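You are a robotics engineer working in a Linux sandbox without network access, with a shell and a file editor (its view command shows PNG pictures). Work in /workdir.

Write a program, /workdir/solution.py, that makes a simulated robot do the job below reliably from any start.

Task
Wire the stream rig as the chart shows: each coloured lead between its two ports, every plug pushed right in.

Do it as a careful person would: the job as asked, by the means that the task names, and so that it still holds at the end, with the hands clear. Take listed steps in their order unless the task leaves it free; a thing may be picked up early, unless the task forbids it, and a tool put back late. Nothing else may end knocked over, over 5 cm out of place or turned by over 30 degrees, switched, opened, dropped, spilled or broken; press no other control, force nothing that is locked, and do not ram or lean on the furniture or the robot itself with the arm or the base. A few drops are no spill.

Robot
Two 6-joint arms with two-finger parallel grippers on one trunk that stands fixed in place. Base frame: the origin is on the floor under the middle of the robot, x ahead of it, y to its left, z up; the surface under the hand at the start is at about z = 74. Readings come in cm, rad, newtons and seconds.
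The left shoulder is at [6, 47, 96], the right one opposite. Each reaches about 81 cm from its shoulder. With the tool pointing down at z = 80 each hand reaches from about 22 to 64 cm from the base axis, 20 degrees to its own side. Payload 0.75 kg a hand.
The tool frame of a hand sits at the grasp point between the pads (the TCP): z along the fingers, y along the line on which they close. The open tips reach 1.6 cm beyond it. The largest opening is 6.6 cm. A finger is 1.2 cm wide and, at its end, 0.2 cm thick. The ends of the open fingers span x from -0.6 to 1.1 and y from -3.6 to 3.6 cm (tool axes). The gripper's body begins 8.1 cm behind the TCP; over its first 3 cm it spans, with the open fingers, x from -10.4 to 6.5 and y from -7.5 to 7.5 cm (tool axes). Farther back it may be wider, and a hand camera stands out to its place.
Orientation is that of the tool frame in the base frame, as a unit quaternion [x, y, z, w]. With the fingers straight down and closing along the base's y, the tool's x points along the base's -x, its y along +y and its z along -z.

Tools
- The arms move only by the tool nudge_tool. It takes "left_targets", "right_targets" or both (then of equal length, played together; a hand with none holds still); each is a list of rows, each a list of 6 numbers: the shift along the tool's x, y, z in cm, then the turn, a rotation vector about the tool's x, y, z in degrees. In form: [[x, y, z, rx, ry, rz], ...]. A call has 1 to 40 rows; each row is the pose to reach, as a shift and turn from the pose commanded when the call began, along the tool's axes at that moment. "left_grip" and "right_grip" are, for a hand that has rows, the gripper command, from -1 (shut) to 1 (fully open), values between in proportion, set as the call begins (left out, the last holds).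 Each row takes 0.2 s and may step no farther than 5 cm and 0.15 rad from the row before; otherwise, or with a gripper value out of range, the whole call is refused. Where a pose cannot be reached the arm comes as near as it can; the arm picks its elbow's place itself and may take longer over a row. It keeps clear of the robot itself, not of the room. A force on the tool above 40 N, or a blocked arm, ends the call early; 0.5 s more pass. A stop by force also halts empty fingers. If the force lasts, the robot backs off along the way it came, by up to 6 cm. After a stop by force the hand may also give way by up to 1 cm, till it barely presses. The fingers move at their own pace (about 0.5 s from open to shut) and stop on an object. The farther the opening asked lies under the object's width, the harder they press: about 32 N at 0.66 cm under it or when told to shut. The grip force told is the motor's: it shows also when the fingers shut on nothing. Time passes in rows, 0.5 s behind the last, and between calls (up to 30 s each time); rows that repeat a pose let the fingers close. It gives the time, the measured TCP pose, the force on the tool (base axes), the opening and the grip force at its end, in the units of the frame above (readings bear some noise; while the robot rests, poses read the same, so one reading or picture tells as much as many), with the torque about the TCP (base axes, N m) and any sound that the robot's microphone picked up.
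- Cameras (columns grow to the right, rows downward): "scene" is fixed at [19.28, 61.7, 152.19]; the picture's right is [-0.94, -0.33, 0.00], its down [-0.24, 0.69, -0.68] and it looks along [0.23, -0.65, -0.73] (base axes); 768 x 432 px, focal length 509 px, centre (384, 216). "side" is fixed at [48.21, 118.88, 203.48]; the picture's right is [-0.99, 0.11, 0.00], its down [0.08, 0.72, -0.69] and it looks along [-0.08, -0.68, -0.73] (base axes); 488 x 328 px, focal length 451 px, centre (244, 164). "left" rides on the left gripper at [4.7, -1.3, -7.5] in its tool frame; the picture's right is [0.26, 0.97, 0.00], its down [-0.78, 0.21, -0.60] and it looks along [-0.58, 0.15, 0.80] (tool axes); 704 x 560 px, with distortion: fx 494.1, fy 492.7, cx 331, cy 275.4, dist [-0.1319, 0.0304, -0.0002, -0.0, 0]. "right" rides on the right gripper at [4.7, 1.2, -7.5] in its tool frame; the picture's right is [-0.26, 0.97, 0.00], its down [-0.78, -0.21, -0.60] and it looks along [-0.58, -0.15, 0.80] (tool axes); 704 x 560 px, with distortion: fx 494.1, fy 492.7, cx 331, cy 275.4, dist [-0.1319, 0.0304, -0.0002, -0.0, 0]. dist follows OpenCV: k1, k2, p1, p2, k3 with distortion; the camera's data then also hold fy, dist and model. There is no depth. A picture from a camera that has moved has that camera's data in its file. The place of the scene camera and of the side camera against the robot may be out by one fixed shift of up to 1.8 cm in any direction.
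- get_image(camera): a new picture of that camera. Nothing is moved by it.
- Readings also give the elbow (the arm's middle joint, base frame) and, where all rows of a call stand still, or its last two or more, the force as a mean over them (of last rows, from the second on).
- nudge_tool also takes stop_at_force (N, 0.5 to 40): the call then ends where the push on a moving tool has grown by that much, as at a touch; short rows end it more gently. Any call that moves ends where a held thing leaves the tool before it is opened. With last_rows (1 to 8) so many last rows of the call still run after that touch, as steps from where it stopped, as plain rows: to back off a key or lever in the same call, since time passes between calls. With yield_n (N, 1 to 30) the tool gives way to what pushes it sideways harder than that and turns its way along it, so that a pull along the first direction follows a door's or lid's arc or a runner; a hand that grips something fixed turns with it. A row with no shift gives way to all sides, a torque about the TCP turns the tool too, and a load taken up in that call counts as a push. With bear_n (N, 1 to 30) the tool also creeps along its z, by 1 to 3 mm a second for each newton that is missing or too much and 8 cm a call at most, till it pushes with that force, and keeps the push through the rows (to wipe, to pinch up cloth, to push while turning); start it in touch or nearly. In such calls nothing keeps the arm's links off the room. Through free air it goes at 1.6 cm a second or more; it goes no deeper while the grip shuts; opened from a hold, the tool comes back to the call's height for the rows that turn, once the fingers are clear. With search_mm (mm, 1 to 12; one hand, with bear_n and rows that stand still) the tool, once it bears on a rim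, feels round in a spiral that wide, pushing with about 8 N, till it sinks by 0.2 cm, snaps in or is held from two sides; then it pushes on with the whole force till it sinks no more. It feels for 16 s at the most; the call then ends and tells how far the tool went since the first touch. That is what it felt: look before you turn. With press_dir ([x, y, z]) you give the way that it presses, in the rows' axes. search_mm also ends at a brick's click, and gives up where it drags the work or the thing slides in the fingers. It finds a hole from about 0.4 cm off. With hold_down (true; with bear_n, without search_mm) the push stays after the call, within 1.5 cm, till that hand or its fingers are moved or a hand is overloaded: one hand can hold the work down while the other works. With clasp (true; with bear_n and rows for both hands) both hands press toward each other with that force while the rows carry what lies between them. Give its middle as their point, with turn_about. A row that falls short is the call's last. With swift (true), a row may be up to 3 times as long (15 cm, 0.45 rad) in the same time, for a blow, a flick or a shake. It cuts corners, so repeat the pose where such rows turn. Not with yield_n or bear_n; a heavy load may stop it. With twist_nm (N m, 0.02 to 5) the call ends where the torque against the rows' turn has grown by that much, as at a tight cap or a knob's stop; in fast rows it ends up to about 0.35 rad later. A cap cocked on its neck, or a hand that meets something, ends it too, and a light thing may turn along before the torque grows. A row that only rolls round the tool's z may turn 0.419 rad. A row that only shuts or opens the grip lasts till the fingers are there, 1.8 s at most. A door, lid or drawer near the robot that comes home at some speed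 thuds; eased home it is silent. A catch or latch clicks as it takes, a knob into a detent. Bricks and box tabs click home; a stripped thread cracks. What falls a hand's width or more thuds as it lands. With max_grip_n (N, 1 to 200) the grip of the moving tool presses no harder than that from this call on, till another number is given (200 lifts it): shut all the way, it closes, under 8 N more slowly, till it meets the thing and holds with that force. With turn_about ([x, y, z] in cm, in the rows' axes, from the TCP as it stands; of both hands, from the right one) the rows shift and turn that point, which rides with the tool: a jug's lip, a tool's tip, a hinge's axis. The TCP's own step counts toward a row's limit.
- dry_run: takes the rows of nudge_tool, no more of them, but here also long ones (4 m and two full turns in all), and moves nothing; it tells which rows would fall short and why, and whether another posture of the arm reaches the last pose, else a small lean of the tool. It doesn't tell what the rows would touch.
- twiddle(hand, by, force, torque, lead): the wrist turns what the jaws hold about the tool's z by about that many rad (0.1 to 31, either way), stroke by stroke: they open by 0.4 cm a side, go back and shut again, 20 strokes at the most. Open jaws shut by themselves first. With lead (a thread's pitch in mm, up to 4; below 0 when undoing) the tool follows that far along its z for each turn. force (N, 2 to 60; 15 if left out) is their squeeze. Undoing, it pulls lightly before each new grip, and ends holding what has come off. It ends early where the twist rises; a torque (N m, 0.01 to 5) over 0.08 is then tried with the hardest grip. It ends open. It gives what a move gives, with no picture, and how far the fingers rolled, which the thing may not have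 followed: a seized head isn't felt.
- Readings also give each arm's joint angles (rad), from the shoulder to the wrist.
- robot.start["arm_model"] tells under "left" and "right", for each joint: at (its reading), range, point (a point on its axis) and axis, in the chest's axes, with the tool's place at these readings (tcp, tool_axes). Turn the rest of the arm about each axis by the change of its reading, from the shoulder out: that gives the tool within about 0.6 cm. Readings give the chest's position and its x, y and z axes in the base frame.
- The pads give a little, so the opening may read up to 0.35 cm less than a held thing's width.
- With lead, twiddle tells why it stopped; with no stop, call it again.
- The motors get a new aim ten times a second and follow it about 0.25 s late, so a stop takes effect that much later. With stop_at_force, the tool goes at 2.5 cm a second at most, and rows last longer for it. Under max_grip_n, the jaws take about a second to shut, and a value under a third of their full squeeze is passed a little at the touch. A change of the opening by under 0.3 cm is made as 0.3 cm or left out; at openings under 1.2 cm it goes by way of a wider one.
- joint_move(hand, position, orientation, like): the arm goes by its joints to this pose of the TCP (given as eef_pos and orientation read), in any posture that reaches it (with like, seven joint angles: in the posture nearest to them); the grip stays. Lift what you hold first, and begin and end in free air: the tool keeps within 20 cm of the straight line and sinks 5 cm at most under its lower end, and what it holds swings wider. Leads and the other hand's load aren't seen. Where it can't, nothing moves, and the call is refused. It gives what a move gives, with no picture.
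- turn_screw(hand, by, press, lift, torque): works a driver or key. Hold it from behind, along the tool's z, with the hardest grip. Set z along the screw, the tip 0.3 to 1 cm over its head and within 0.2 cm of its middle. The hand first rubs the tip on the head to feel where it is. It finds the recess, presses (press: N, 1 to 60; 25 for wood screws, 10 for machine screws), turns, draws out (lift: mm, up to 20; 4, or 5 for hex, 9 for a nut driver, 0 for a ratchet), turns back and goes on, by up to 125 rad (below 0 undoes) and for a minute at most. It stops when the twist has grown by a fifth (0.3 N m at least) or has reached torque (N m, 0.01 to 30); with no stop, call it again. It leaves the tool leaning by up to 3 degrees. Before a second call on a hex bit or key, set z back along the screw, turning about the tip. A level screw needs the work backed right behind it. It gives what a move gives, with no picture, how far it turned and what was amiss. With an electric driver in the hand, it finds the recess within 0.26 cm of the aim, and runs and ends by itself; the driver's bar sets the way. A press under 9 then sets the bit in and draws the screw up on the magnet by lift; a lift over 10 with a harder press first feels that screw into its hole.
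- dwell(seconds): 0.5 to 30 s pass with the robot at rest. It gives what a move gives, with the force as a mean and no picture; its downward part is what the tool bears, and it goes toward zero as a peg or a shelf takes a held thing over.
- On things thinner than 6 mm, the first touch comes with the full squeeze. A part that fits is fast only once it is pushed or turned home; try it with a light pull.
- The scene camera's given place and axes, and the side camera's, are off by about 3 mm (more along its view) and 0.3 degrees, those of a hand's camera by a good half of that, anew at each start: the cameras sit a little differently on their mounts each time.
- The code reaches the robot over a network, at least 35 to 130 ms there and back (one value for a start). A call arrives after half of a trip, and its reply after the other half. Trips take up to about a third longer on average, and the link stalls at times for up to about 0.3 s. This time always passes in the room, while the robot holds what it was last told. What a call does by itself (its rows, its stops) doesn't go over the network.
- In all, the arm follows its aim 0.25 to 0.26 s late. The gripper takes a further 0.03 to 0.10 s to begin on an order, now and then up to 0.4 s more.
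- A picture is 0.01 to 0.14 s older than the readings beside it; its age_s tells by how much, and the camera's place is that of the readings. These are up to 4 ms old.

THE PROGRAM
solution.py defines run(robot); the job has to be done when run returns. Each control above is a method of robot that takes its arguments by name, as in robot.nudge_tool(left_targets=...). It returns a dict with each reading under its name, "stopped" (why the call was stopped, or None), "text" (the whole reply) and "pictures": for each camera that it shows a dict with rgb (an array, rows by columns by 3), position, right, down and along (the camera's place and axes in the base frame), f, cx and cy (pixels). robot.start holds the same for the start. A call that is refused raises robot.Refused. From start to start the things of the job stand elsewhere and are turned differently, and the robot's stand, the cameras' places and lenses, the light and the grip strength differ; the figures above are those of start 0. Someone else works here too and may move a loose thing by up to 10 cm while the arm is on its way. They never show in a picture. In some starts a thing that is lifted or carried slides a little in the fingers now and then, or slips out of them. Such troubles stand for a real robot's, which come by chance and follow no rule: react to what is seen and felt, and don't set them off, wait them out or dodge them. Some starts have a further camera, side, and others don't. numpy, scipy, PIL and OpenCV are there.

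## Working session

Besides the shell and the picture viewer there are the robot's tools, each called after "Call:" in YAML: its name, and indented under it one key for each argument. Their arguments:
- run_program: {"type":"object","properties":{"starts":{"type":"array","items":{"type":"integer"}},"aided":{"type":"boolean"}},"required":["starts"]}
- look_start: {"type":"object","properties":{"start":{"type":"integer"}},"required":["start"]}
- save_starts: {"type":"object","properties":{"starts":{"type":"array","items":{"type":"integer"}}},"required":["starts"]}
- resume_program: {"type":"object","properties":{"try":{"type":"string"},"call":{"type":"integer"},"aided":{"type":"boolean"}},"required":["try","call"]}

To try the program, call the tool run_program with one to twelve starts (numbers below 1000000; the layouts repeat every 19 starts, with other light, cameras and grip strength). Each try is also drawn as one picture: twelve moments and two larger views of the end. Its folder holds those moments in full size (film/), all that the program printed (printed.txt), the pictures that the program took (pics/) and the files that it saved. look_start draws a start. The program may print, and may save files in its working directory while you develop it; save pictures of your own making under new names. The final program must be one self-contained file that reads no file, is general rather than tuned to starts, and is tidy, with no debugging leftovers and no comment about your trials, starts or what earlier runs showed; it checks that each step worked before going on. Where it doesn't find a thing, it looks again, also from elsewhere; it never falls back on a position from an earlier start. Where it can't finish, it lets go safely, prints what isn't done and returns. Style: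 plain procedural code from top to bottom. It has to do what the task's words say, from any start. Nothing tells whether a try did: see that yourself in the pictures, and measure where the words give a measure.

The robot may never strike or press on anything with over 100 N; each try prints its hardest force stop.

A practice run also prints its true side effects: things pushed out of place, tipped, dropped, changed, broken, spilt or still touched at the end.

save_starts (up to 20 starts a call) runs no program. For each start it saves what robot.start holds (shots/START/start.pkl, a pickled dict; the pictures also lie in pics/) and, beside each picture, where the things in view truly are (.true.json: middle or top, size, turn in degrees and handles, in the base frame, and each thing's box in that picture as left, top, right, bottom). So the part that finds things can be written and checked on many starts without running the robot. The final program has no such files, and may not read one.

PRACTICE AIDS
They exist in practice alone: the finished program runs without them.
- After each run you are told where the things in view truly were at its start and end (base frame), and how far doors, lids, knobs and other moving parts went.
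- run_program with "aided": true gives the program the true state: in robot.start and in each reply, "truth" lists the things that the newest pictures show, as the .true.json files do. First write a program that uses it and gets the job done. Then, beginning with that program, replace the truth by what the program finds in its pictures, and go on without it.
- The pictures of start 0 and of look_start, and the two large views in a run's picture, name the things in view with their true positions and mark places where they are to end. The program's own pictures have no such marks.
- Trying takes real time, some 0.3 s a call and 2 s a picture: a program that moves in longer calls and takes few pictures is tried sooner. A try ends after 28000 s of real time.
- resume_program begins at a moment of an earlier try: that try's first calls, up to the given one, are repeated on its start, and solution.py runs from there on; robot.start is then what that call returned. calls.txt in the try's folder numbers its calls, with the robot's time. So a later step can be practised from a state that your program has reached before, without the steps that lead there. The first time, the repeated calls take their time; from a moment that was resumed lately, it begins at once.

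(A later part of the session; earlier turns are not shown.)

```bash
cd /workdir; cat src/1_core.py src/2_arm.py
```

```text
import itertools
from collections import Counter
from types import SimpleNamespace

import cv2
import numpy as np
from PIL import Image, ImageDraw, ImageFont
from scipy.spatial.transform import Rotation

TABLE_Z, PORT_Z, TOP_Z, DEPTH, WALL_X = 74.0, 4.05, 7.05, 10.6, 11.0
PITCH, BOX_GAP, RIG_WIDTH = 4.4, 1.0, 75.4
BOXES = [("CONSOLE", 8.05, 9.4, (170, 170, 160), ("LAN", "VIDEO")),
         ("CAPTURE", 8.04, 9.4, (76, 78, 80), ("VIDEO", "USB")),
         ("ROUTER", 8.09, 9.4, (40, 62, 88), ("LAN 1", "LAN 2")),
         ("MINI PC", 9.01, 13.8, (42, 42, 42), ("LAN", "USB 1", "USB 2")),
         ("INTERFACE", 11.66, 13.8, (52, 78, 64), ("USB", "MIC", "PHONES")),
         ("PREAMP", 5.85, 6.8, (165, 148, 105), ("OUT",)),
         ("PHONES AMP", 5.78, 6.8, (78, 48, 34), ("IN",))]
LABEL_WIDTH = {"LAN": 2.84, "USB": 2.84, "MIC": 2.48, "OUT": 2.81, "IN": 1.4}
LETTERS = {"A": (1.05, -.024, 1.0), "B": (1.05, -.009, .895), "C": (1.05, -.009, .954), "D": (1.05, .002, .886),
           "E": (.969, .004, .815), "F": (.888, .03, .773), "H": (1.05, -.03, .872), "I": (.404, -.015, .211),
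           "L": (.888, .008, .746), "M": (1.211, -.016, 1.018), "N": (1.05, -.017, .872), "O": (1.131, -.026, 1.018),
           "P": (.969, .004, .846), "R": (1.05, .01, .898), "S": (.969, -.029, .893), "T": (.888, -.005, .869),
           "U": (1.05, -.019, .879), "V": (.969, -.009, .91), "1": (.808, -.114, .474), "2": (.808, -.046, .711),
           " ": (.404, 0, 0)}
HOLES = {"LAN": (1.29, 0.91), "VIDEO": (1.52, 0.56), "USB": (1.33, 0.56), "JACK": (0.73, 0.73)}
TEXELS = 40
LENS = np.array([[494.0, 0, 380], [0, 494, 310], [0, 0, 1]])
SIZE = (800, 620)
PIXEL_RAYS = np.dstack([*np.meshgrid((np.arange(SIZE[0]) - 380) / 494, (np.arange(SIZE[1]) - 310) / 494),
                        np.ones(SIZE[::-1])]).astype(np.float32)
FINGER = np.array([[-2.94, .73, -6], [-.26, 0, 1.52], [.76, 0, 1.52], [.71, .19, 1.63], [2.04, 3, -5], [-2.94, 5, -6]])
KNUCKLE = np.array([[2.07, 0, -5], [2.07, 6, -5], [-2.94, 6, -6], [-2.94, .73, -6]])


def turn(vector):
    return Rotation.from_rotvec(vector).as_matrix()


def frame(rotation=np.eye(3), position=(0, 0, 0)):
    pose = np.eye(4)
    pose[:3, :3], pose[:3, 3] = rotation, position
    return pose


def apply(pose, points):
    return np.asarray(points) @ pose[:3, :3].T + pose[:3, 3]


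def inverse(pose):
    return frame(pose[:3, :3].T, -pose[:3, :3].T @ pose[:3, 3])


def shifted(pose, step):
    return frame(turn(step[3:]) @ pose[:3, :3], pose[:3, 3] + step[:3])


def step_between(start, goal):
    return np.r_[goal[:3, 3] - start[:3, 3], Rotation.from_matrix(goal[:3, :3] @ start[:3, :3].T).as_rotvec()]


def project(camera, points):
    local = (np.asarray(points) - camera[:3, 3]) @ camera[:3, :3]
    return local[..., :2] / np.maximum(local[..., 2:], 0.05) * LENS[0, 0] + LENS[:2, 2]


MOUNT = {"left": frame(Rotation.from_euler("ZYX", [75.12, 0, -36.62], degrees=True).as_matrix(), [4.71, -1.25, -7.57]),
         "right": frame(Rotation.from_euler("ZYX", [104.85, 0, -36.62], degrees=True).as_matrix(), [4.71, 1.26, -7.46])}


def stamp(sheet, shape, y, height, width, tall, colour):
    """Paints a 0..1 shape, stretched to width x tall cm, on a sheet about the point (y, height)."""
    scale = np.array([width / shape.shape[1], tall / shape.shape[0]]) * TEXELS
    centre = np.array([40 - y, height]) * TEXELS
    corner = np.floor(centre - scale * shape.shape[::-1] / 2).astype(int) - 2
    size = np.ceil(scale * shape.shape[::-1]).astype(int) + 5
    soft = cv2.GaussianBlur(np.pad(shape, 20), (0, 0), 0.4 / scale[0], sigmaY=0.4 / scale[1])
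    offset = centre - corner - scale * (np.array(soft.shape[::-1]) - 1) / 2
    alpha = cv2.warpAffine(soft, np.c_[np.diag(scale), offset], tuple(size))[..., None]
    area = sheet[corner[1]:corner[1] + size[1], corner[0]:corner[0] + size[0]]
    area += alpha * (np.float32(colour) - area)


def write(sheet, word, y, height, width, colour):
    cap = width / sum(LETTERS[letter][0] for letter in word)
    edge, middles = y + width / 2, []
    for letter in word:
        advance, offset, ink = LETTERS[letter]
        if ink:
            canvas = Image.new("L", (300, 300))
            ImageDraw.Draw(canvas).text((20, 20), letter, fill=255, font=ImageFont.load_default(200), stroke_width=6)
            middles.append(edge - (advance / 2 + offset) * cap)
            stamp(sheet, np.float32(canvas.crop(canvas.getbbox())) / 255, middles[-1], height, ink * cap, 1.03 * cap, colour)
        edge -= advance * cap
    return middles


def draw_rig():
    front = np.full((12 * TEXELS, 80 * TEXELS, 3), 28, np.float32)
    top = front.copy()
    slab = np.ones((200, 800), np.float32)
    disc = cv2.circle(np.zeros((201, 201), np.float32), (100, 100), 100, 1, -1)
    ports, marks, edge = [], [], RIG_WIDTH / 2
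    stamp(front, slab, 0, 1.25, 79.0, 1.0, (50, 32, 22))
    for name, name_width, width, colour, labels in BOXES:
        y = edge - width / 2
        edge -= width + BOX_GAP
        ink = (25, 25, 22) if sum(colour) > 400 else (175, 175, 165)
        stamp(front, slab, y, 4.85, width, 6.2, colour)
        stamp(top, slab, y, 0.2 + DEPTH / 2, width, DEPTH + 0.2, colour)
        for k in range(5):
            stamp(top, slab, y, 0.3 + 7.01 + 0.648 * k, 0.73 * width, 0.24, (22, 22, 20))
        marks += [(8.3, y + side * 0.365 * width, TOP_Z, 1.0, 1.8) for side in (-1, 1)]
        marks += [(4.54, m, TOP_Z, 0.9, 1.0) for m in mirrored(top, name, y, 4.54, name_width, ink)]
        for k, label in enumerate(labels):
            at = y - (k - (len(labels) - 1) / 2) * PITCH
            kind = label.split()[0] if label.split()[0] in HOLES else "JACK"
            ports.append({"name": f"{name} {label}", "kind": kind, "y": at})
            (wide, tall), shape = HOLES[kind], disc if kind == "JACK" else slab
            stamp(front, shape, at, 0.3 + PORT_Z, wide + 0.14, tall + 0.14, (125, 125, 120))
            stamp(front, shape, at, 0.3 + PORT_Z, wide, tall, (28, 28, 28))
            marks.append((0, at, PORT_Z, wide / 2 + 0.25, tall / 2 + 0.25))
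            size = LABEL_WIDTH.get(label, 3.69)
            marks += [(0, m, PORT_Z + 2.067, 0.6, 0.68) for m in mirrored(front, label, at, PORT_Z + 2.067, size, ink)]
            marks += [(1.155, m, TOP_Z, 0.6, 0.7) for m in mirrored(top, label, at, 1.155, size, ink)]
    return front, top, ports, np.array(marks)


def mirrored(sheet, word, y, height, width, colour):
    return write(sheet[::-1], word, y, (len(sheet) - 1) / TEXELS - 0.3 - height, width, colour)


FRONT, TOP, PORTS, MARKS = draw_rig()


def plane_points(camera, axis, level, rays=PIXEL_RAYS):
    """Where the pixels' rays meet the plane on which a coordinate has the given level."""
    rays = rays @ np.float32(camera[:3, :3].T)
    reach = np.float32(level - camera[axis, 3]) / (rays[..., axis] + np.float32(1e-9))
    return np.float32(camera[:3, 3]) + rays * np.where(reach > 0, np.minimum(reach, 1e3), 1e3)[..., None]


def render_rig(camera, rays=PIXEL_RAYS, blur=1.0):
    picture, seen = np.zeros(rays.shape, np.float32), np.zeros(rays.shape[:2], bool)
    distance = np.hypot(camera[0, 3], camera[2, 3] - TOP_Z) * 1.15
    for sheet, axis, level, span in ((TOP, 2, TOP_Z, DEPTH), (FRONT, 0, 0, TOP_Z)):
        facing = (camera[axis, 3] - level) * (1 if axis else -1) / distance
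        if facing < 0.05:
            continue
        points = plane_points(camera, axis, level, rays)
        along, across = points[..., 2 - axis], points[..., 1]
        inside = (along > 0) & (along < span) & (abs(across) < RIG_WIDTH / 2)
        sigma = 0.7 * blur * TEXELS * distance / LENS[0, 0]
        soft = cv2.GaussianBlur(sheet, (0, 0), sigma, sigmaY=sigma / max(facing, 0.25))
        picture[inside] = cv2.remap(soft, (40 - across) * TEXELS, (along + 0.3) * TEXELS, cv2.INTER_LINEAR)[inside]
        seen |= inside
    return picture, seen


def finger_mask(hand, opening, margin):
    mask = np.zeros(SIZE[::-1], np.uint8)
    for side in (-1, 1):
        for part in (FINGER, KNUCKLE):
            outline = project(MOUNT[hand], (part + [0, opening / 2, 0]) * [1, side, 1])
            cv2.fillPoly(mask, [cv2.convexHull(np.int32(np.round(outline)))], 1)
    return cv2.dilate(mask, cv2.getStructuringElement(cv2.MORPH_ELLIPSE, (2 * margin + 1,) * 2)) > 0


def develop(picture, hand, opening):
    lens = np.array([[picture["f"], 0, picture["cx"]], [0, picture["fy"], picture["cy"]], [0, 0, 1]])
    maps = cv2.initUndistortRectifyMap(lens, np.array(picture["dist"], float), None, LENS, SIZE, cv2.CV_32FC1)
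    rgb = cv2.remap(np.float32(picture["rgb"]), *maps, cv2.INTER_CUBIC)
    inside = cv2.remap(np.ones(picture["rgb"].shape[:2], np.uint8), *maps, cv2.INTER_NEAREST)
    inside = cv2.erode(inside, np.ones((5, 5), np.uint8)) > 0
    axes = Rotation.from_matrix(np.c_[picture["right"], picture["down"], picture["along"]]).as_matrix()
    return {"rgb": rgb, "grey": cv2.GaussianBlur(rgb.mean(2), (0, 0), 0.7), "hand": hand, "opening": opening,
            "free": inside & ~finger_mask(hand, opening, 9), "clear": inside & ~finger_mask(hand, opening, 6), "read": frame(axes, picture["position"])}


def match_marks(view, camera, reach):
    drawn, seen = render_rig(camera)
    drawn, usable = drawn.mean(2), seen & view["free"]
    points, pixels = [], []
    for x, y, z, wide, tall in MARKS:
        up = np.array([1, 0, 0] if x else [0, 0, 1])
        corners = project(camera, [np.array([x, y + a * wide, z]) + b * tall * up for a, b in ((-1, -1), (1, -1), (1, 1), (-1, 1))])
        low, high = np.int32(corners.min(0)), np.int32(corners.max(0)) + 2
        if (low < reach).any() or (high + reach > SIZE).any() or cv2.contourArea(np.float32(corners)) < 90:
            continue
        window = np.s_[low[1]:high[1], low[0]:high[0]]
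        shape = cv2.fillPoly(np.zeros(usable[window].shape, np.uint8), [np.int32(np.round(corners - low))], 1)
        mask = shape * usable[window]
        if mask.sum() < 0.7 * shape.sum() or drawn[window][mask > 0].std() < 3:
            continue
        scores = cv2.matchTemplate(view["grey"][low[1] - reach:high[1] + reach, low[0] - reach:high[0] + reach],
                                   drawn[window], cv2.TM_CCOEFF_NORMED, mask=mask)
        scores = np.nan_to_num(scores, nan=0, posinf=0, neginf=0)
        row, column = np.unravel_index(scores.argmax(), scores.shape)
        if scores[row, column] < 0.72 or not (0 < row < 2 * reach and 0 < column < 2 * reach):
            continue
        fine = [(a - c) / (2 * (a - 2 * b + c) - 1e-9) for a, b, c in
                (scores[row, column - 1:column + 2], scores[row - 1:row + 2, column])]
        points.append((x, y, z))
        pixels.append(project(camera, (x, y, z)) + [column - reach, row - reach] + fine)
    return np.reshape(points, (-1, 3)), np.reshape(pixels, (-1, 2))


def fit_camera(guess, spread, camera, points, pixels, tolerances):
    stiffness = np.linalg.inv(spread)
    for tolerance in tolerances:
        now = project(camera, points)
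        slopes = np.stack([(project(shifted(camera, 1e-4 * e), points) - now).ravel() / 1e-4 for e in np.eye(6)], 1)
        misses = np.linalg.norm(pixels - now, axis=1)
        weights = np.repeat(1 / (1 + (misses / tolerance) ** 2) ** 2, 2) / 0.6 ** 2
        evidence = slopes.T @ (slopes * weights[:, None])
        pull = slopes.T @ (weights * (pixels - now).ravel()) - stiffness @ step_between(guess, camera)
        camera = shifted(camera, np.linalg.solve(evidence + stiffness, pull))
    return camera, evidence, np.linalg.norm(pixels - project(camera, points), axis=1)


def rough_camera(view, guess, reach):
    """Turns the camera so that the drawn rig, seen coarsely, lies on the pictured one."""
    small = cv2.resize(view["rgb"], None, fx=0.2, fy=0.2, interpolation=cv2.INTER_AREA)
    free = cv2.resize(np.float32(view["free"]), None, fx=0.2, fy=0.2, interpolation=cv2.INTER_AREA) > 0.99
    pad = reach // 5
    rays = np.dstack([*np.meshgrid((np.arange(-pad, 160 + pad) * 5 + 2 - 380) / 494, (np.arange(-pad, 124 + pad) * 5 + 2 - 310) / 494)])
    rays = np.float32(np.dstack([rays, np.ones(rays.shape[:2])]))

    def features(rgb):
        log = np.log(np.maximum(rgb, 0) + 12)
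        return [log.mean(2), 3 * (log[..., 0] - log[..., 2]), 5 * (log[..., 1] - log.mean(2))]

    def slide(a, b):
        return cv2.matchTemplate(np.float32(a), np.float32(b), cv2.TM_CCORR)
    drawn, seen = render_rig(guess, rays, 4)
    count = slide(seen, free) + 1e-3
    cross = first = second = 0
    for a, b in zip(features(drawn), features(small)):
        a, b = (a - a[seen].mean()) * seen, (b - b[free].mean()) * free
        sum_a, sum_b = slide(a, free), slide(seen, b)
        cross += slide(a, b) - sum_a * sum_b / count
        first += slide(a * a, free) - sum_a ** 2 / count
        second += slide(seen, b * b) - sum_b ** 2 / count
    scores = cross / np.sqrt(np.maximum(first * second, 1)) * np.minimum(count / (0.5 * count.max()), 1)
    row, column = np.unravel_index(scores.argmax(), scores.shape)
    shift = np.array([column - pad, row - pad]) * 5.0
    middle = np.mean(np.nonzero(seen[row:row + 124, column:column + 160] & free), 1)[::-1] * 5
    ray = np.r_[(middle + shift - LENS[:2, 2]) / 494, 1]
    points = plane_points(guess, 0, 1.0, np.float32(ray[None]))
    depth = np.linalg.norm(points[0] - guess[:3, 3]) / np.linalg.norm(ray)
    return shifted(guess, np.r_[guess[:3, :3] @ np.r_[shift / 494 * depth, 0], 0, 0, 0]), scores.max()


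def locate(view, guess, spread, camera=None, reaches=(14, 5)):
    camera = guess if camera is None else camera
    for reach in reaches:
        points, pixels = match_marks(view, camera, reach)
        if len(points) < 2:
            return camera, np.zeros((6, 6)), np.zeros(0)
        camera, evidence, misses = fit_camera(guess, spread, camera, points, pixels, np.geomspace(2 * reach, max(1.5, reach / 4), 8))
    return camera, evidence, misses


JOINTS = [0, 1, 3, 4, 5, 6]
DOWN = np.diag([-1.0, 1.0, -1.0])


def attitude(tilt, yaw=0.0):
    """The hand's orientation: fingers down, then swung forward by tilt and turned about the vertical by yaw."""
    return turn([0, 0, yaw]) @ turn([0, -tilt, 0]) @ DOWN


def load_arm(start, hand):
    model, chest = start["arm_model"][hand], frame(np.transpose(start["chest axes"]), start["chest position"])
    axes = np.array(model["axis"])[JOINTS] @ chest[:3, :3].T
    return {"at": np.array(model["at"])[JOINTS], "range": np.array(model["range"])[JOINTS],
            "points": apply(chest, np.array(model["point"])[JOINTS]), "axes": axes / np.linalg.norm(axes, axis=1)[:, None],
            "tool": chest @ frame(Rotation.from_matrix(np.transpose(model["tool_axes"])).as_matrix(), model["tcp"])}


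def forward(arm, angles):
    """The tool's pose at these joint angles, the joints' places, and the tool's motion for a turn of each joint."""
    pose, points, axes = np.eye(4), [], []
    for point, axis, rotation in zip(arm["points"], arm["axes"], turn(arm["axes"] * (angles - arm["at"])[:, None])):
        points.append(apply(pose, point))
        axes.append(pose[:3, :3] @ axis)
        pose = pose @ frame(rotation, point - rotation @ point)
    pose = pose @ arm["tool"]
    return pose, np.array(points), np.vstack([np.cross(axes, pose[:3, 3] - np.array(points)).T, np.transpose(axes)])
HANDS = ("left", "right")
SIDE = {"left": 1, "right": -1}
TRAVEL_Z, TRUNK_X = 9.5, 17.5
HAND_BODY = np.array([[-10.6, 2.5, -8.1], [-10.6, 2.5, -14], [-3.5, 7.5, -8.1], [3.5, 7.5, -8.1], [6.5, 3, -8.1], [5, 3, -6.8], [4, 4, -20]])
PRIOR = np.r_[8, 10, 0.05, 0.05, np.tile([0.03, 0.015, 0.015, 0.06, 0.05, 0.06] + [0.2] * 3 + [0.004] * 3, 2)]
JITTER = np.diag([0.04] * 3 + [0.0012] * 3) ** 2
PLAY = np.array([3.2, 12.5, 6.5, 2, 2.5, 2.5]) / 1000
STIFFNESS = np.array([80, 350, 300, 50, 120, 50]) * 100
RIG_GUESS = np.array([52.0, 0, TABLE_Z])


class Amiss(Exception):
    """A step did not work."""


def part(hand):
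    return slice(4, 16) if hand == "left" else slice(16, 28)


def rig_pose(job):
    return frame(turn([0, 0, job.errors[3]]), RIG_GUESS + job.errors[:3])


def angles_of(job, hand):
    angles = np.array(job.reading[f"{hand}_joint angles"])[JOINTS]
    finer = solve(job.arms[hand], read_pose(job, hand), angles)
    return angles if finer is None or abs(finer - angles).max() > 0.1 else finer


def read_pose(job, hand):
    return frame(Rotation.from_quat(job.reading[f"{hand}_orientation"]).as_matrix(), job.reading[f"{hand}_eef_pos"])


def tool_pose(job, hand):
    """Where the hand truly is, in the rig's frame."""
    return inverse(rig_pose(job)) @ forward(job.arms[hand], angles_of(job, hand) + job.errors[part(hand)][:6])[0]


def mount(job, hand):
    slip = job.errors[part(hand)][6:]
    return MOUNT[hand] @ frame(turn(slip[3:]), slip[:3])


def expected_camera(job, hand, angles, carried):
    """The camera's pose in the rig's frame and its slopes against the errors; carried is its read pose on the tool."""
    to_rig, own = inverse(rig_pose(job)), job.errors[part(hand)]
    tool, points, motion = forward(job.arms[hand], angles + own[:6])
    camera = to_rig @ tool @ carried @ frame(turn(own[9:]), own[6:9])
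    axes, slopes = to_rig[:3, :3] @ motion[3:], np.zeros((6, 28))
    slopes[:3, :3], slopes[:, 3] = -to_rig[:3, :3], [camera[1, 3], -camera[0, 3], 0, 0, 0, -1]
    swing = np.cross(axes.T, camera[:3, 3] - apply(to_rig, points)).T
    slopes[:, part(hand)] = np.c_[np.vstack([swing, axes]), np.kron(np.eye(2), camera[:3, :3])]
    return camera, slopes


def calibrate(job, rounds):
    for _ in range(rounds):
        stiffness, pull = np.diag(PRIOR ** -2.0), -job.errors / PRIOR ** 2
        for hand, angles, carried, camera, weight in job.sightings:
            expected, slopes = expected_camera(job, hand, angles, carried)
            miss = step_between(expected, camera)
            weight = weight / (1 + miss @ weight @ miss / 60) if len(job.sightings) > 8 else weight
            stiffness, pull = stiffness + slopes.T @ weight @ slopes, pull + slopes.T @ weight @ miss
        job.doubt = np.linalg.inv(stiffness)
        job.errors = job.errors + job.doubt @ pull


def study(job, hand, picture):
    """Finds where a hand's picture was taken from, and learns the arm's errors from it."""
    view, angles = develop(picture, hand, job.reading[f"{hand}_width"]), angles_of(job, hand)
    carried = inverse(forward(job.arms[hand], angles)[0]) @ view["read"]
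    guess, slopes = expected_camera(job, hand, angles, carried)
    spread = slopes @ job.doubt @ slopes.T + JITTER
    vague = np.sqrt(np.trace(spread[:3, :3])) / 20 + np.sqrt(np.trace(spread[3:, 3:]))
    if vague < 0.02:
        camera, evidence, misses = locate(view, guess, 4 * spread, reaches=(10, 4))
    else:
        twists = (0, -0.06, 0.06, -0.12, 0.12) if vague > 0.06 else (0,)
        reach = int(np.clip(vague * 900, 40, 240)) // 5 * 5
        rough = max((rough_camera(view, guess @ frame(turn([0, 0, twist])), reach) for twist in twists), key=lambda found: found[1])
        camera, evidence, misses = locate(view, guess, 4 * spread, rough[0], (20, 10, 4))
    view["marks"] = int((misses < 1).sum())
    view["sure"] = view["marks"] >= (3 if vague < 0.02 else 15) and view["marks"] > 0.6 * len(misses)
    view["camera"] = camera if view["sure"] else guess
    view["guess"] = guess
    if view["sure"]:
        job.sightings.append((hand, angles, carried, camera, evidence @ np.linalg.inv(np.eye(6) + JITTER @ evidence)))
        calibrate(job, 4 if vague > 0.02 else 1)
    return view


def look(job, hand):
    return study(job, hand, job.robot.get_image(camera=hand)["pictures"][hand])


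def solve(arm, goal, angles):
    """The joint angles that bring the tool to the goal (base frame), or None."""
    for _ in range(40):
        pose, _, motion = forward(arm, angles)
        miss = step_between(pose, goal)
        if np.abs(miss * [1, 1, 1, 20, 20, 20]).max() < 0.003:
            return angles
        change = np.linalg.solve(motion, miss)
        angles = np.clip(angles + change * min(1, 0.4 / np.abs(change).max()), *arm["range"].T)
    return None


def posture(job, hand, goal, seed=None):
    """The true joint angles at which the hand is at the goal (rig frame) and how far the arm is stretched; None out of reach."""
    arm, goal = job.arms[hand], rig_pose(job) @ goal
    wrist = apply(goal, [0, 0, -20]) - arm["points"][1]
    stretch = np.linalg.norm(wrist)
    if stretch > 60.3:
        return None, stretch
    if seed is None:
        swing = np.arctan2(abs(wrist[1]), wrist[0])
        seed = np.array([swing, 0.3, 1.8, 0, 1.0, swing])
        pose, _, motion = forward(arm, seed)
        seed[5] += motion[3:, 5] @ step_between(pose, goal)[3:]
    return solve(arm, goal, seed), stretch


def hand_points(opening):
    shares = np.linspace(0, 1, 9)[:, None]
    finger = np.vstack([FINGER[a] + shares * (FINGER[b] - FINGER[a]) for a, b in ((1, 0), (1, 5), (2, 4))]) + [0, opening / 2, 0]
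    half = np.vstack([finger, HAND_BODY])
    return np.vstack([half, half * [1, -1, 1]])


def clearance(goal, opening):
    """The least gap between the hand and the rig, the wall or (the fingers apart) the table."""
    points = apply(goal, hand_points(opening))
    to_boxes = np.max([-points[:, 0], points[:, 2] - TOP_Z, abs(points[:, 1]) - RIG_WIDTH / 2 - 2], 0)
    return min(to_boxes.min(), WALL_X - 0.5 - points[:, 0].max(), apply(goal, HAND_BODY)[:, 2].min() - 0.8)


def cramped(job, goal):
    """Whether the hand, down at the table at this pose, would meet the robot's own body."""
    return apply(rig_pose(job) @ goal, hand_points(0))[:, 0].min() < TRUNK_X


def strain(job, hand, goal, opening, margin=0.25):
    """A cost for holding this pose: infinite if it can't be held, high near the arm's limits."""
    if clearance(goal, opening) < margin:
        return np.inf
    angles, stretch = posture(job, hand, goal)
    if angles is None or stretch > 59.9 or angles[4] < 0.22 or abs(angles[3]) > 2.2 or abs(angles[5]) > 2.85:
        return np.inf
    return max(0, stretch - 56) ** 2 / 4 + 12 * max(0, 0.55 - angles[4])


def nudge(job, hand, rows, opening=None, **options):
    if opening is not None:
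        options[f"{hand}_grip"] = float(np.clip(opening / 3.3 - 1, -1, 1))
    try:
        job.reading = job.robot.nudge_tool(**{f"{hand}_targets": rows}, **options)
    except job.robot.Refused as refusal:
        raise Amiss(str(refusal))
    if job.reading["stopped"]:
        job.lag[hand] = np.zeros(6)
    return job.reading["stopped"]


def grip(job, hand, opening):
    nudge(job, hand, [[0.0] * 6], opening)
    return job.reading[f"{hand}_width"]


def drive(job, hand, aim, pace, opening=None):
    """Moves the joints' command to these angles, along a straight line of the tool."""
    arm = job.arms[hand]
    move = inverse(forward(arm, angles_of(job, hand) + job.lag[hand])[0]) @ forward(arm, aim)[0]
    shift, spin = move[:3, 3], Rotation.from_matrix(move[:3, :3]).as_rotvec()
    count = int(min(40, max(1, np.ceil(np.linalg.norm(shift) / pace), np.ceil(np.linalg.norm(spin) / 0.12))))
    return nudge(job, hand, [(np.r_[shift, np.degrees(spin)] * k / count).tolist() for k in range(1, count + 1)], opening)


def angles_for(job, hand, goal):
    """The joint readings at which the hand is at the goal, on the way from where it is."""
    offsets, start = job.errors[part(hand)][:6], tool_pose(job, hand)
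    angles, way = angles_of(job, hand) + offsets, step_between(start, goal)
    for share in np.linspace(0, 1, 2 + int(np.abs(way / [12, 12, 12, 0.4, 0.4, 0.4]).max()))[1:]:
        angles, _ = posture(job, hand, shifted(start, share * way), angles)
        if angles is None:
            raise Amiss(f"the {hand} hand can't reach {goal[:3, 3].round(1)}")
    return angles - offsets


def go(job, hand, goal, pace=3.0, opening=None):
    """One straight move to the goal, with each joint aimed beyond it by the lag that its friction causes."""
    angles = angles_for(job, hand, goal)
    change = angles - angles_of(job, hand)
    lag = np.where(abs(change) > 0.2 * PLAY, np.sign(change) * PLAY, np.clip(job.lag[hand], -PLAY, PLAY))
    stop = drive(job, hand, angles + lag, pace, opening)
    if stop:
        raise Amiss(stop)
    job.lag[hand] = lag


def press(job, hand, goal, point, force, lag):
    """Aims the soft joints so that, with the hand at the goal, this point of the tool pushes straight at the rig."""
    angles = angles_for(job, hand, goal)
    tool, _, motion = forward(job.arms[hand], angles)
    push = rig_pose(job)[:3, 0] * force
    aim = angles + lag + motion.T @ np.r_[push, np.cross(tool[:3, :3] @ point, push)] / STIFFNESS
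    if not drive(job, hand, aim, 0.35):
        job.lag[hand] = aim - angles_of(job, hand)


def creep(job, hand, goal, lag, senses, gain):
    """A short step in which each joint keeps its sense; gives the lag anew, as the joints that moved have shown it."""
    before = angles_of(job, hand)
    press(job, hand, goal, np.zeros(3), 0, lag)
    return lag + gain * ((angles_of(job, hand) - before) * senses > 0.0008) * (job.lag[hand] - lag)


def settle(job, hand, goal, tolerance=0.15, tries=4, pace=3.0, opening=None):
    """Moves to the goal and corrects till the hand is within the tolerance; gives the distance that is left."""
    for _ in range(tries):
        go(job, hand, goal, pace, opening)
        left, opening = np.linalg.norm(tool_pose(job, hand)[:3, 3] - goal[:3, 3]), None
        if left < tolerance:
            break
    return left


def raised(pose, height):
    return frame(pose[:3, :3], [*pose[:2, 3], max(pose[2, 3], height)])


def swing(job, hand, goal, pace=3.0, opening=None):
    """A move through free air; a wide turn goes by way of the posture that lies halfway."""
    here, there = tool_pose(job, hand), posture(job, hand, goal)[0]
    if there is not None:
        now = angles_of(job, hand) + job.errors[part(hand)][:6]
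        if abs(there - now).max() > 1.8:
            halfway = inverse(rig_pose(job)) @ forward(job.arms[hand], (now + there) / 2)[0]
            go(job, hand, frame(halfway[:3, :3], (here + goal)[:3, 3] / 2 + [-2, 0, 2]), pace, opening)
    go(job, hand, goal, pace, opening)


def travel(job, hand, goal, opening=None):
    """Takes the empty hand over the leads to the goal."""
    here = tool_pose(job, hand)
    if here[2, 3] < TRAVEL_Z - 1.5:
        go(job, hand, raised(here, TRAVEL_Z))
    if goal[2, 3] < TRAVEL_Z - 1.5:
        swing(job, hand, raised(goal, TRAVEL_Z), 4.0, opening)
    swing(job, hand, goal, 4.0, opening)


def park(job, hand):
    """Takes the hand up out of the other's way, to where its camera looks straight down on its half of the table."""
    side = SIDE[hand]
    goal = frame(np.diag([-side, side, -1.0]), [-13.2, 20 * side, 51]) @ inverse(MOUNT[hand])
    if np.linalg.norm(tool_pose(job, hand)[:3, 3] - goal[:3, 3]) > 4:
        travel(job, hand, goal, 6.6)


def take_turn(job, hand):
    park(job, HANDS[hand == "left"])
```

```bash
cd /workdir; cat src/3_plug.py src/4_table.py
```

```text
HUES = {"red": 3, "orange": 25, "yellow": 48, "green": 133, "blue": 220, "purple": 271, "black": None}
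PLUGS = {"LAN": dict(long=2.58, wide=1.51, tall=1.41, edge=0.2, tip=1.15),
         "USB": dict(long=2.97, wide=1.68, tall=1.12, edge=0.17, tip=0.92),
         "VIDEO": dict(long=2.97, wide=2.08, tall=1.2, edge=0.19, tip=0.92),
         "JACK": dict(long=3.18, wide=1.5, tall=1.5, edge=0.1, tip=3.0)}
BOOT = 0.9


def ring(x, radius):
    return [(x, radius * np.cos(a), radius * np.sin(a)) for a in np.arange(32) * np.pi / 16]


def plug_parts(kind):
    """Point clouds of the body, the boot and the cable's start; the origin is the body's front and x runs along the tip."""
    size = PLUGS[kind]
    edge, back = size["edge"], -size["long"]
    ends = (-edge, back + edge)
    if kind == "JACK":
        core = np.vstack([ring(x, size["wide"] / 2 - edge) for x in ends])
    else:
        core = np.array([(x, y * (size["wide"] / 2 - edge), z * (size["tall"] / 2 - edge)) for x in ends for y in (-1, 1) for z in (-1, 1)])
    ball = np.vstack([ring(np.sin(a), np.cos(a)) for a in np.linspace(-np.pi / 2, np.pi / 2, 9) * 0.999])
    end = back - BOOT
    return (core[(core @ ball.T).argmax(0)] + edge * ball, np.vstack([ring(back, 0.41), ring(end, 0.28)]),
            np.vstack([ring(end + 0.1, 0.28), ring(end - 0.6, 0.4)]))


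PARTS = {kind: plug_parts(kind) for kind in PLUGS}


def colour_map(hsv, colour):
    """How much of each pixel a thing of this colour covers, from 0 to 1."""
    hue, saturation, value = hsv
    if colour == "black":
        amount = np.log(0.68 / np.clip(value, 0.27, 0.68)) * (saturation < 0.4)
        solid, floor = (value < 0.56) & (saturation < 0.3), 0.55
    else:
        off = abs((hue - HUES[colour] + 180) % 360 - 180) / (11 if HUES[colour] < 60 else 22)
        amount = saturation * value * np.clip(2.5 - 1.5 * off, 0, 1)
        solid, floor = (off < 1) & (saturation > 0.4) & (value > 0.2), 0.15
    near = np.ones((7, 7), np.uint8)
    return amount / np.maximum(cv2.dilate(amount, near), floor) * cv2.dilate(np.uint8(solid), near)


def tint(view, blank=None):
    """Adds a map for each lead's colour to the view, taken against a blank surface (the table, if no mask is given)."""
    if blank is None:
        x, y, _ = np.moveaxis(plane_points(view["camera"], 2, 0.0), 2, 0)
        blank = (x < -0.5) & (x > -20) & (abs(y) < 43)
    blank = blank & view["free"] & (np.ptp(view["rgb"], axis=2) < 0.3 * view["grey"])
    white = np.median(view["rgb"][blank], 0) if blank.sum() > 2000 else np.full(3, 115.0)
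    hsv = cv2.split(cv2.cvtColor(np.float32(cv2.GaussianBlur(np.maximum(view["rgb"], 0), (0, 0), 0.8) / white), cv2.COLOR_RGB2HSV))
    covers = {colour: colour_map(hsv, colour) for colour in HUES}
    return view | covers | {"leads": np.max(list(covers.values()), 0), "dark": np.uint8((hsv[2] < 0.34) & (hsv[1] < 0.2))}


def obstacles(view, colours):
    """Where leads of these colours surely are, shadows and the rig left out."""
    deep = cv2.dilate(cv2.erode(view["dark"], np.ones((3, 3), np.uint8)), np.ones((9, 9), np.uint8))
    found = np.any([view[colour] * (deep if colour == "black" else 1) > 0.5 for colour in colours], 0)
    return cv2.morphologyEx(np.uint8(found & (plane_points(view["camera"], 2, 0)[..., 0] < -0.7)), cv2.MORPH_OPEN, np.ones((5, 5), np.uint8))


def sample(picture, pixels, outside=0):
    pixels = np.float32(pixels).reshape(-1, pixels.shape[-2], 2)
    return cv2.remap(np.float32(picture), pixels, None, cv2.INTER_LINEAR, borderValue=outside)


def outline(parts, eye):
    """Points along the outline of body and boot, as an eye at this pose in the plug's frame sees it, with their normals."""
    hulls = []
    for cloud in parts:
        pixels = np.float32(project(eye, cloud))
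        order = cv2.convexHull(pixels, returnPoints=False)[:, 0]
        hulls.append((cloud[np.r_[order, order[0]]], pixels[np.r_[order, order[0]]]))
    points, normals = [], []
    for (cloud, pixels), count in zip(hulls, (90, 36)):
        way = np.r_[0, np.cumsum(np.linalg.norm(np.diff(pixels, axis=0), axis=1))]
        stations = (np.arange(count) + 0.5) / count * way[-1]
        along = np.diff(pixels, axis=0)[np.searchsorted(way, stations) - 1]
        normal = along[:, ::-1] * [1, -1] / np.linalg.norm(along, axis=1)[:, None]
        spots = np.transpose([np.interp(stations, way, column) for column in cloud.T])
        probes = project(eye, spots) + 2.5 * normal
        clear = [all(cv2.pointPolygonTest(other, tuple(probe), True) < -1 for _, other in hulls) for probe in probes]
        points.append(spots[clear])
        normals.append(normal[clear])
    return np.vstack(points), np.vstack(normals)


def find_edges(view, cover, pixels, normals, reach):
    """How far out along each normal the colour ends, how sharply, and whether the fingers leave that place in sight."""
    steps = np.arange(-reach - 3, reach + 4)
    lines = pixels[:, None] + normals[:, None] * steps[:, None]
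    profile, free = sample(cover, lines), sample(view["clear"], lines) > 0.99
    windows = np.lib.stride_tricks.sliding_window_view
    drops = windows(profile, 7, 1) @ np.array([1, 1, 1, 0, -1, -1, -1]) / 3 * windows(free, 7, 1).all(2)
    best = (drops * (1 - 0.3 * abs(steps[3:-3]) / reach))[:, 1:-1].argmax(1) + 1
    a, b, c = (drops[np.arange(len(best)), best + k] for k in (-1, 0, 1))
    fine = np.clip((a - c) / np.minimum(2 * (a - 2 * b + c), -1e-6), -0.5, 0.5)
    return best - reach + fine, b, free[:, reach:reach + 7].all(1)


def fit_plug(view, colour, kind, guess, spread, reaches=(14, 8, 5, 4)):
    """Lays the plug's outline on the coloured patch; gives the pose, the share of the outline that matched and the doubt."""
    stiffness, pose, cover = np.linalg.inv(spread), guess, view[colour]
    for reach in reaches:
        points, normals = outline(PARTS[kind], inverse(pose) @ view["camera"])
        pixels = project(view["camera"], apply(pose, points))
        offsets, sharpness, seen = find_edges(view, cover, pixels, normals, reach)
        edges = pixels + normals * offsets[:, None]
        for tolerance in (reach, reach / 2, reach / 3):
            spots = apply(pose, points)
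            now = project(view["camera"], spots)
            misses = ((edges - now) * normals).sum(1)
            outward = ((project(view["camera"], spots + 1e-4 * np.eye(3)[:, None]) - now) * normals).sum(2).T / 1e-4
            slopes = np.c_[outward, np.cross(spots - pose[:3, 3], outward)]
            weights = seen * (sharpness > 0.35) / (1 + (misses / tolerance) ** 2) ** 2 / 2.0 ** 2
            pull = slopes.T @ (weights * misses) - stiffness @ step_between(guess, pose)
            pose = shifted(pose, np.linalg.solve(slopes.T @ (slopes * weights[:, None]) + stiffness, pull))
    matched = seen & (sharpness > 0.35) & (abs(misses) < 1.8)
    rim = pixels - 1.5 * normals
    seen &= matched | (sample(view["leads"], rim)[0] < sample(cover, rim)[0] + 0.5)
    return {"colour": colour, "kind": kind, "pose": pose, "match": matched.sum() / max(seen.sum(), 1), "seen": seen.mean()}


def lying(kind, x, y, yaw, on_edge=False):
    """The pose of a plug that lies on the table with its middle at this place."""
    size = PLUGS[kind]
    centre = frame(turn([0, 0, yaw]) @ turn([on_edge * np.pi / 2, 0, 0]), [x, y, size["wide" if on_edge else "tall"] / 2])
    return centre @ frame(position=[size["long"] / 2, 0, 0])


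def along(plug, distance):
    return apply(plug["pose"], [distance, 0, 0])


def middle(plug):
    return along(plug, -PLUGS[plug["kind"]]["long"] / 2)


def tail(plug):
    return along(plug, -PLUGS[plug["kind"]]["long"] - BOOT)


def fit_lying(view, colour, kind, x, y, yaw, on_edge=False):
    """Fits a plug that lies about this middle; its worth also counts a cable behind it and none before it."""
    half, axes = PLUGS[kind]["long"] / 2, np.kron(np.eye(2), turn([0, 0, yaw]))
    guess = lying(kind, x, y, yaw, on_edge)
    near = np.linalg.norm(guess[:3, 3] - view["camera"][:3, 3]) < 30
    fit = fit_plug(view, colour, kind, guess, axes @ np.diag([1.0, 1.0, 0.1, 0.05, 0.05, 0.3]) ** 2 @ axes.T, (14, 8, 5, 4) if near else (7, 4, 4))
    spots = [along(fit, distance) for distance in np.r_[1.2, 1.4, 1.6, -2 * half - np.array([0.6, 1.0, 1.4]), -half + np.array([-1, 0, 1])]]
    before, behind, body = sample(view[colour], project(view["camera"], spots)).reshape(3, 3).mean(1)
    return fit | {"worth": fit["match"] * min(1, fit["seen"] / 0.7) + 0.2 * (behind - before + body - 2) - 0.08 * on_edge}


def find_plugs(view, colour, kind):
    """The patches of this colour in the view that may be plugs lying on the table."""
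    size = PLUGS[kind]
    x, y = np.meshgrid(np.arange(-32, 3, 0.2), np.arange(-50, 50, 0.2), indexing="ij")
    pixels = project(view["camera"], np.dstack([x, y, np.full(x.shape, size["tall"] / 2)]))
    top = sample(np.clip(2 * view[colour] - 0.2, 0, 1) * view["clear"], pixels) * (x < 0) * (x > -29) * (abs(y) < 46)
    rows, columns = np.nonzero(cv2.blur(top, (7, 7)) > 0.5)
    if not len(rows):
        return []
    area = np.s_[max(0, rows.min() - 25):rows.max() + 25, max(0, columns.min() - 25):columns.max() + 25]
    x, y, top = x[area], y[area], top[area]
    u, v = np.meshgrid(*[np.arange(-20, 21) * 0.2] * 2, indexing="ij")
    yaws, scores = np.arange(24) * np.pi / 12, []
    for yaw in yaws:
        ahead, across = u * np.cos(yaw) + v * np.sin(yaw), abs(v * np.cos(yaw) - u * np.sin(yaw))
        beyond = np.maximum(abs(ahead) - size["long"] / 2, across - size["wide"] / 2)
        rear = (ahead < 0) & (ahead > -size["long"] / 2 - 1.8)
        body, boot, around = beyond < 0, rear & (across < 0.3) & (beyond > 0), (beyond > 0.3) & (beyond < 1) & ~(rear & (across < 0.6))
        kernel = 0.8 * body / body.sum() + 0.2 * boot / boot.sum() - around / around.sum()
        scores.append(cv2.filter2D(top, -1, np.float32(kernel), borderType=cv2.BORDER_CONSTANT))
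    best, found = np.max(scores, 0), []
    for _ in range(5):
        spot = np.unravel_index(best.argmax(), best.shape)
        if best[spot] < 0.5:
            break
        yaw, fits = yaws[np.argmax([score[spot] for score in scores])], []
        for flip, on_edge in ((0, False), (np.pi, False), (0, True), (np.pi, True))[:2 if kind == "JACK" else 4]:
            if all(fit["worth"] < 0.88 for fit in fits):
                fits.append(fit_lying(view, colour, kind, x[spot], y[spot], yaw + flip, on_edge))
        found.append(max(fits, key=lambda fit: fit["worth"]))
        best[np.hypot(x - x[spot], y - y[spot]) < 1.9] = 0
    return found


def best_plugs(fits, count):
    kept = []
    for fit in sorted(fits, key=lambda fit: -fit["worth"]):
        if fit["worth"] > 0.5 and all(np.linalg.norm((middle(fit) - middle(other))[:2]) > 1.3 for other in kept):
            kept.append(fit)
    return kept[:count]
CELL, TABLE_EDGE, HALF_SHOWN = 0.2, -27.5, 0.54
TABLE = np.dstack([*np.meshgrid(np.arange(-38, 0, CELL), np.arange(-50, 50, CELL), indexing="ij"), np.full((190, 500), 0.45)])


def seat(port, out=0.0):
    return frame(position=[-out, PORTS[port]["y"], PORT_Z])


def cell_of(points):
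    cells = np.int32(np.round((np.asarray(points)[..., :2] - TABLE[0, 0, :2]) / CELL))
    return tuple(np.moveaxis(np.clip(cells, 0, np.array(TABLE.shape[:2]) - 1), -1, 0))


def map_table(views):
    """For each colour, how much of each cell of the table it covers in the nearest view; and which cells were in sight."""
    covers, nearest = dict.fromkeys(HUES, 0), np.inf
    for view in views:
        pixels, distance = project(view["camera"], TABLE), np.linalg.norm(TABLE - view["camera"][:3, 3], axis=2)
        better = (sample(view["free"], pixels) > 0.99) & (TABLE[..., 0] > TABLE_EDGE) & (distance < nearest)
        covers = {colour: np.where(better, sample(view[colour], pixels), covers[colour]) for colour in HUES}
        nearest = np.where(better, distance, nearest)
    return covers, np.isfinite(nearest)


def heading(pose):
    return np.arctan2(pose[1, 0], pose[0, 0])


def course(line, k, reach=3):
    return np.arctan2(*(line[k + reach] - line[k - reach])[::-1])


def wrapped(angle):
    return (angle + np.pi) % (2 * np.pi) - np.pi


def trace(toll, start, course, end=None):
    """The smooth line of about a lead's length from the start to the end, if that is known, that costs least toll; in steps of 0.5 cm."""
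    bends = np.array([0, -0.07, 0.07, -0.2, 0.2, -0.42, 0.42])
    lines, courses, costs, best = start[None, None], np.array([course]), np.zeros(1), (np.inf, None)
    for count in range(1, 72):
        parents, courses = np.repeat(np.arange(len(costs)), len(bends)), (courses[:, None] + bends).ravel()
        points = lines[parents, -1] + 0.5 * np.c_[np.cos(courses), np.sin(courses)]
        costs = (costs[:, None] + 2 * bends ** 2).ravel() + toll[cell_of(points)]
        rest = 0 * points if end is None else end - points
        left, veer = np.linalg.norm(rest, axis=1), abs(wrapped(np.arctan2(*rest.T[::-1]) - courses))
        order = np.argsort(costs + np.maximum(0, left + veer * np.minimum(left / 4, 2) - (33 - count / 2)))
        keys = np.int64(np.c_[points / 0.25, courses / 0.2] + 500) @ [1, 1000, 1000000]
        keep = order[np.sort(np.unique(keys[order], return_index=True)[1])[:700]]
        lines, courses, costs = np.concatenate([lines[parents[keep]], points[keep, None]], 1), courses[keep], costs[keep]
        totals = costs + 4 * left[keep] + 0.5 * max(0, 54 - count)
        if totals.min() < best[0] and count >= (58 if end is None else 40):
            best = (totals.min(), lines[totals.argmin()])
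    return best[1]


def rooted(views, plug):
    """Adds the place on the table's map at which the plug's cable starts."""
    eye, end = views[int(middle(plug)[1] < 0)]["camera"][:3, 3], tail(plug)
    return plug | {"root": (eye + (end - eye) * (eye[2] - 0.45) / (eye[2] - end[2]))[:2]}


def cable_from(covers, seen, plug, end=None):
    """The line of the cable that starts at this plug, in steps of one cell."""
    toll = np.where(seen, 0.6 * (1 - covers[plug["colour"]]) + 1.4 * (1 - np.max(list(covers.values()), 0)), 0.4)
    cable = trace(toll, plug["root"], heading(plug["pose"]) + np.pi, end)
    return np.transpose([np.interp(np.arange(0, len(cable) - 1, CELL / 0.5), np.arange(len(cable)), column) for column in cable.T])


def lost_mate(covers, seen, plug):
    """A stand-in for the plug that was not found at the other end of this one's cable."""
    cable = cable_from(covers, seen, plug)
    yaw = course(cable, len(cable) - 4)
    pose = frame(turn([0, 0, yaw]), [*cable[-1], 0.6]) @ frame(position=[PLUGS[plug["kind"]]["long"] + BOOT, 0, 0])
    return plug | {"pose": pose, "root": cable[-1], "lost": True}


def follow_lead(covers, seen, plugs):
    """A lead's line from tip to tip, in steps of one cell, and how surely it is uppermost at each point."""
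    own, size = covers[plugs[0]["colour"]], PLUGS[plugs[0]["kind"]]
    cable = cable_from(covers, seen, plugs[1])[::-1] if "lost" in plugs[0] else cable_from(covers, seen, plugs[0], plugs[1]["root"])
    stations = np.arange(size["tip"], -size["long"] - BOOT, -CELL)
    first, second = (np.array([along(plug, station) - tail(plug) for station in stations])[:, :2] + plug["root"] for plug in plugs)
    line = np.vstack([first, cable, second[::-1]])
    bare = np.r_[stations > -0.4, np.zeros(len(cable), bool), stations[::-1] > -0.4]
    across = line + np.gradient(line, axis=0)[:, ::-1] * [1, -1] * np.array([-0.7, 0, 0.7])[:, None, None]
    shown = np.where(seen[cell_of(line)] & ~bare, sample(own, (across - TABLE[0, 0, :2])[..., ::-1] / CELL).max(0), HALF_SHOWN)
    shown = cv2.erode(np.float32(shown), np.ones((3, 1), np.uint8)).ravel()
    return line, np.full(len(line), HALF_SHOWN) if plugs[0]["colour"] == "black" else shown


def meetings(a, b):
    """The numbers of the steps, along each of two lines, at which they cross."""
    a_step, b_step, between = np.diff(a, axis=0)[:, None], np.diff(b, axis=0)[None], b[None, :-1] - a[:-1, None]
    area, on_a, on_b = (u[..., 0] * v[..., 1] - u[..., 1] * v[..., 0] + 1e-12 for u, v in ((a_step, b_step), (between, b_step), (between, a_step)))
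    return np.argwhere((abs(on_a / area - 0.5) < 0.5) & (abs(on_b / area - 0.5) < 0.5))


def crossings(first, second):
    """For each place where two leads cross: its number along the first, and how much better the first shows there than the second."""
    (a, a_shown), (b, b_shown) = first, second
    return [(i, a_shown[i:i + 2].min() - b_shown[j:j + 2].min()) for i, j in meetings(a, b)]


def finger_zone(plug, reach):
    """Points beside the middle of a plug's body where the fingertips go, by side, distance from the body and place along it."""
    size = PLUGS[plug["kind"]]
    side, out, ahead = np.meshgrid([1, -1], size["wide"] / 2 + reach, np.linspace(-0.9, 0.5, 5) - size["long"] / 2, indexing="ij")
    level = frame(turn([0, 0, heading(plug["pose"])]), [*plug["pose"][:2, 3], 0.45])
    return apply(level, np.stack([ahead, side * out, 0 * out], -1))


def describe_table(covers, seen, plugs):
    """How the leads lie: the colour maps, each lead's line, which lead lies under which and where, and which crowds each plug."""
    leads = [follow_lead(covers, seen, plugs[k:k + 2]) for k in range(0, len(plugs), 2)]
    under, crowded, passes = np.zeros((len(leads),) * 2, bool), np.zeros((len(plugs), len(leads))), [[] for _ in leads]
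    for a, b in zip(*np.nonzero(1 - np.eye(len(leads)))):
        found = crossings(leads[a], leads[b])
        passes[a] += [(k, margin, b) for k, margin in found]
        under[a, b] = sum(margin for _, margin in found) < 0 or any(margin < -0.15 for _, margin in found)
    for k, plug in enumerate(plugs):
        zone = np.vstack([finger_zone(plug, np.array([0.1, 0.4, 0.7])).reshape(-1, 3), middle(plug)])
        gaps = [np.linalg.norm(line[:, None] - zone[:, :2], axis=2).min(1) - 0.5 * (abs(np.arange(len(line)) - len(line) / 2) > 80) for line, _ in leads]
        crowded[k] = [np.clip(1.5 - 2 * gap.min(), 0, 1) * (lead != k // 2) for lead, gap in enumerate(gaps)]
    lines = {plug["colour"]: line for plug, (line, _) in zip(plugs[::2], leads)}
    return SimpleNamespace(plugs=plugs, covers=covers, lines=lines, under=under, passes=passes, crowded=crowded)
```

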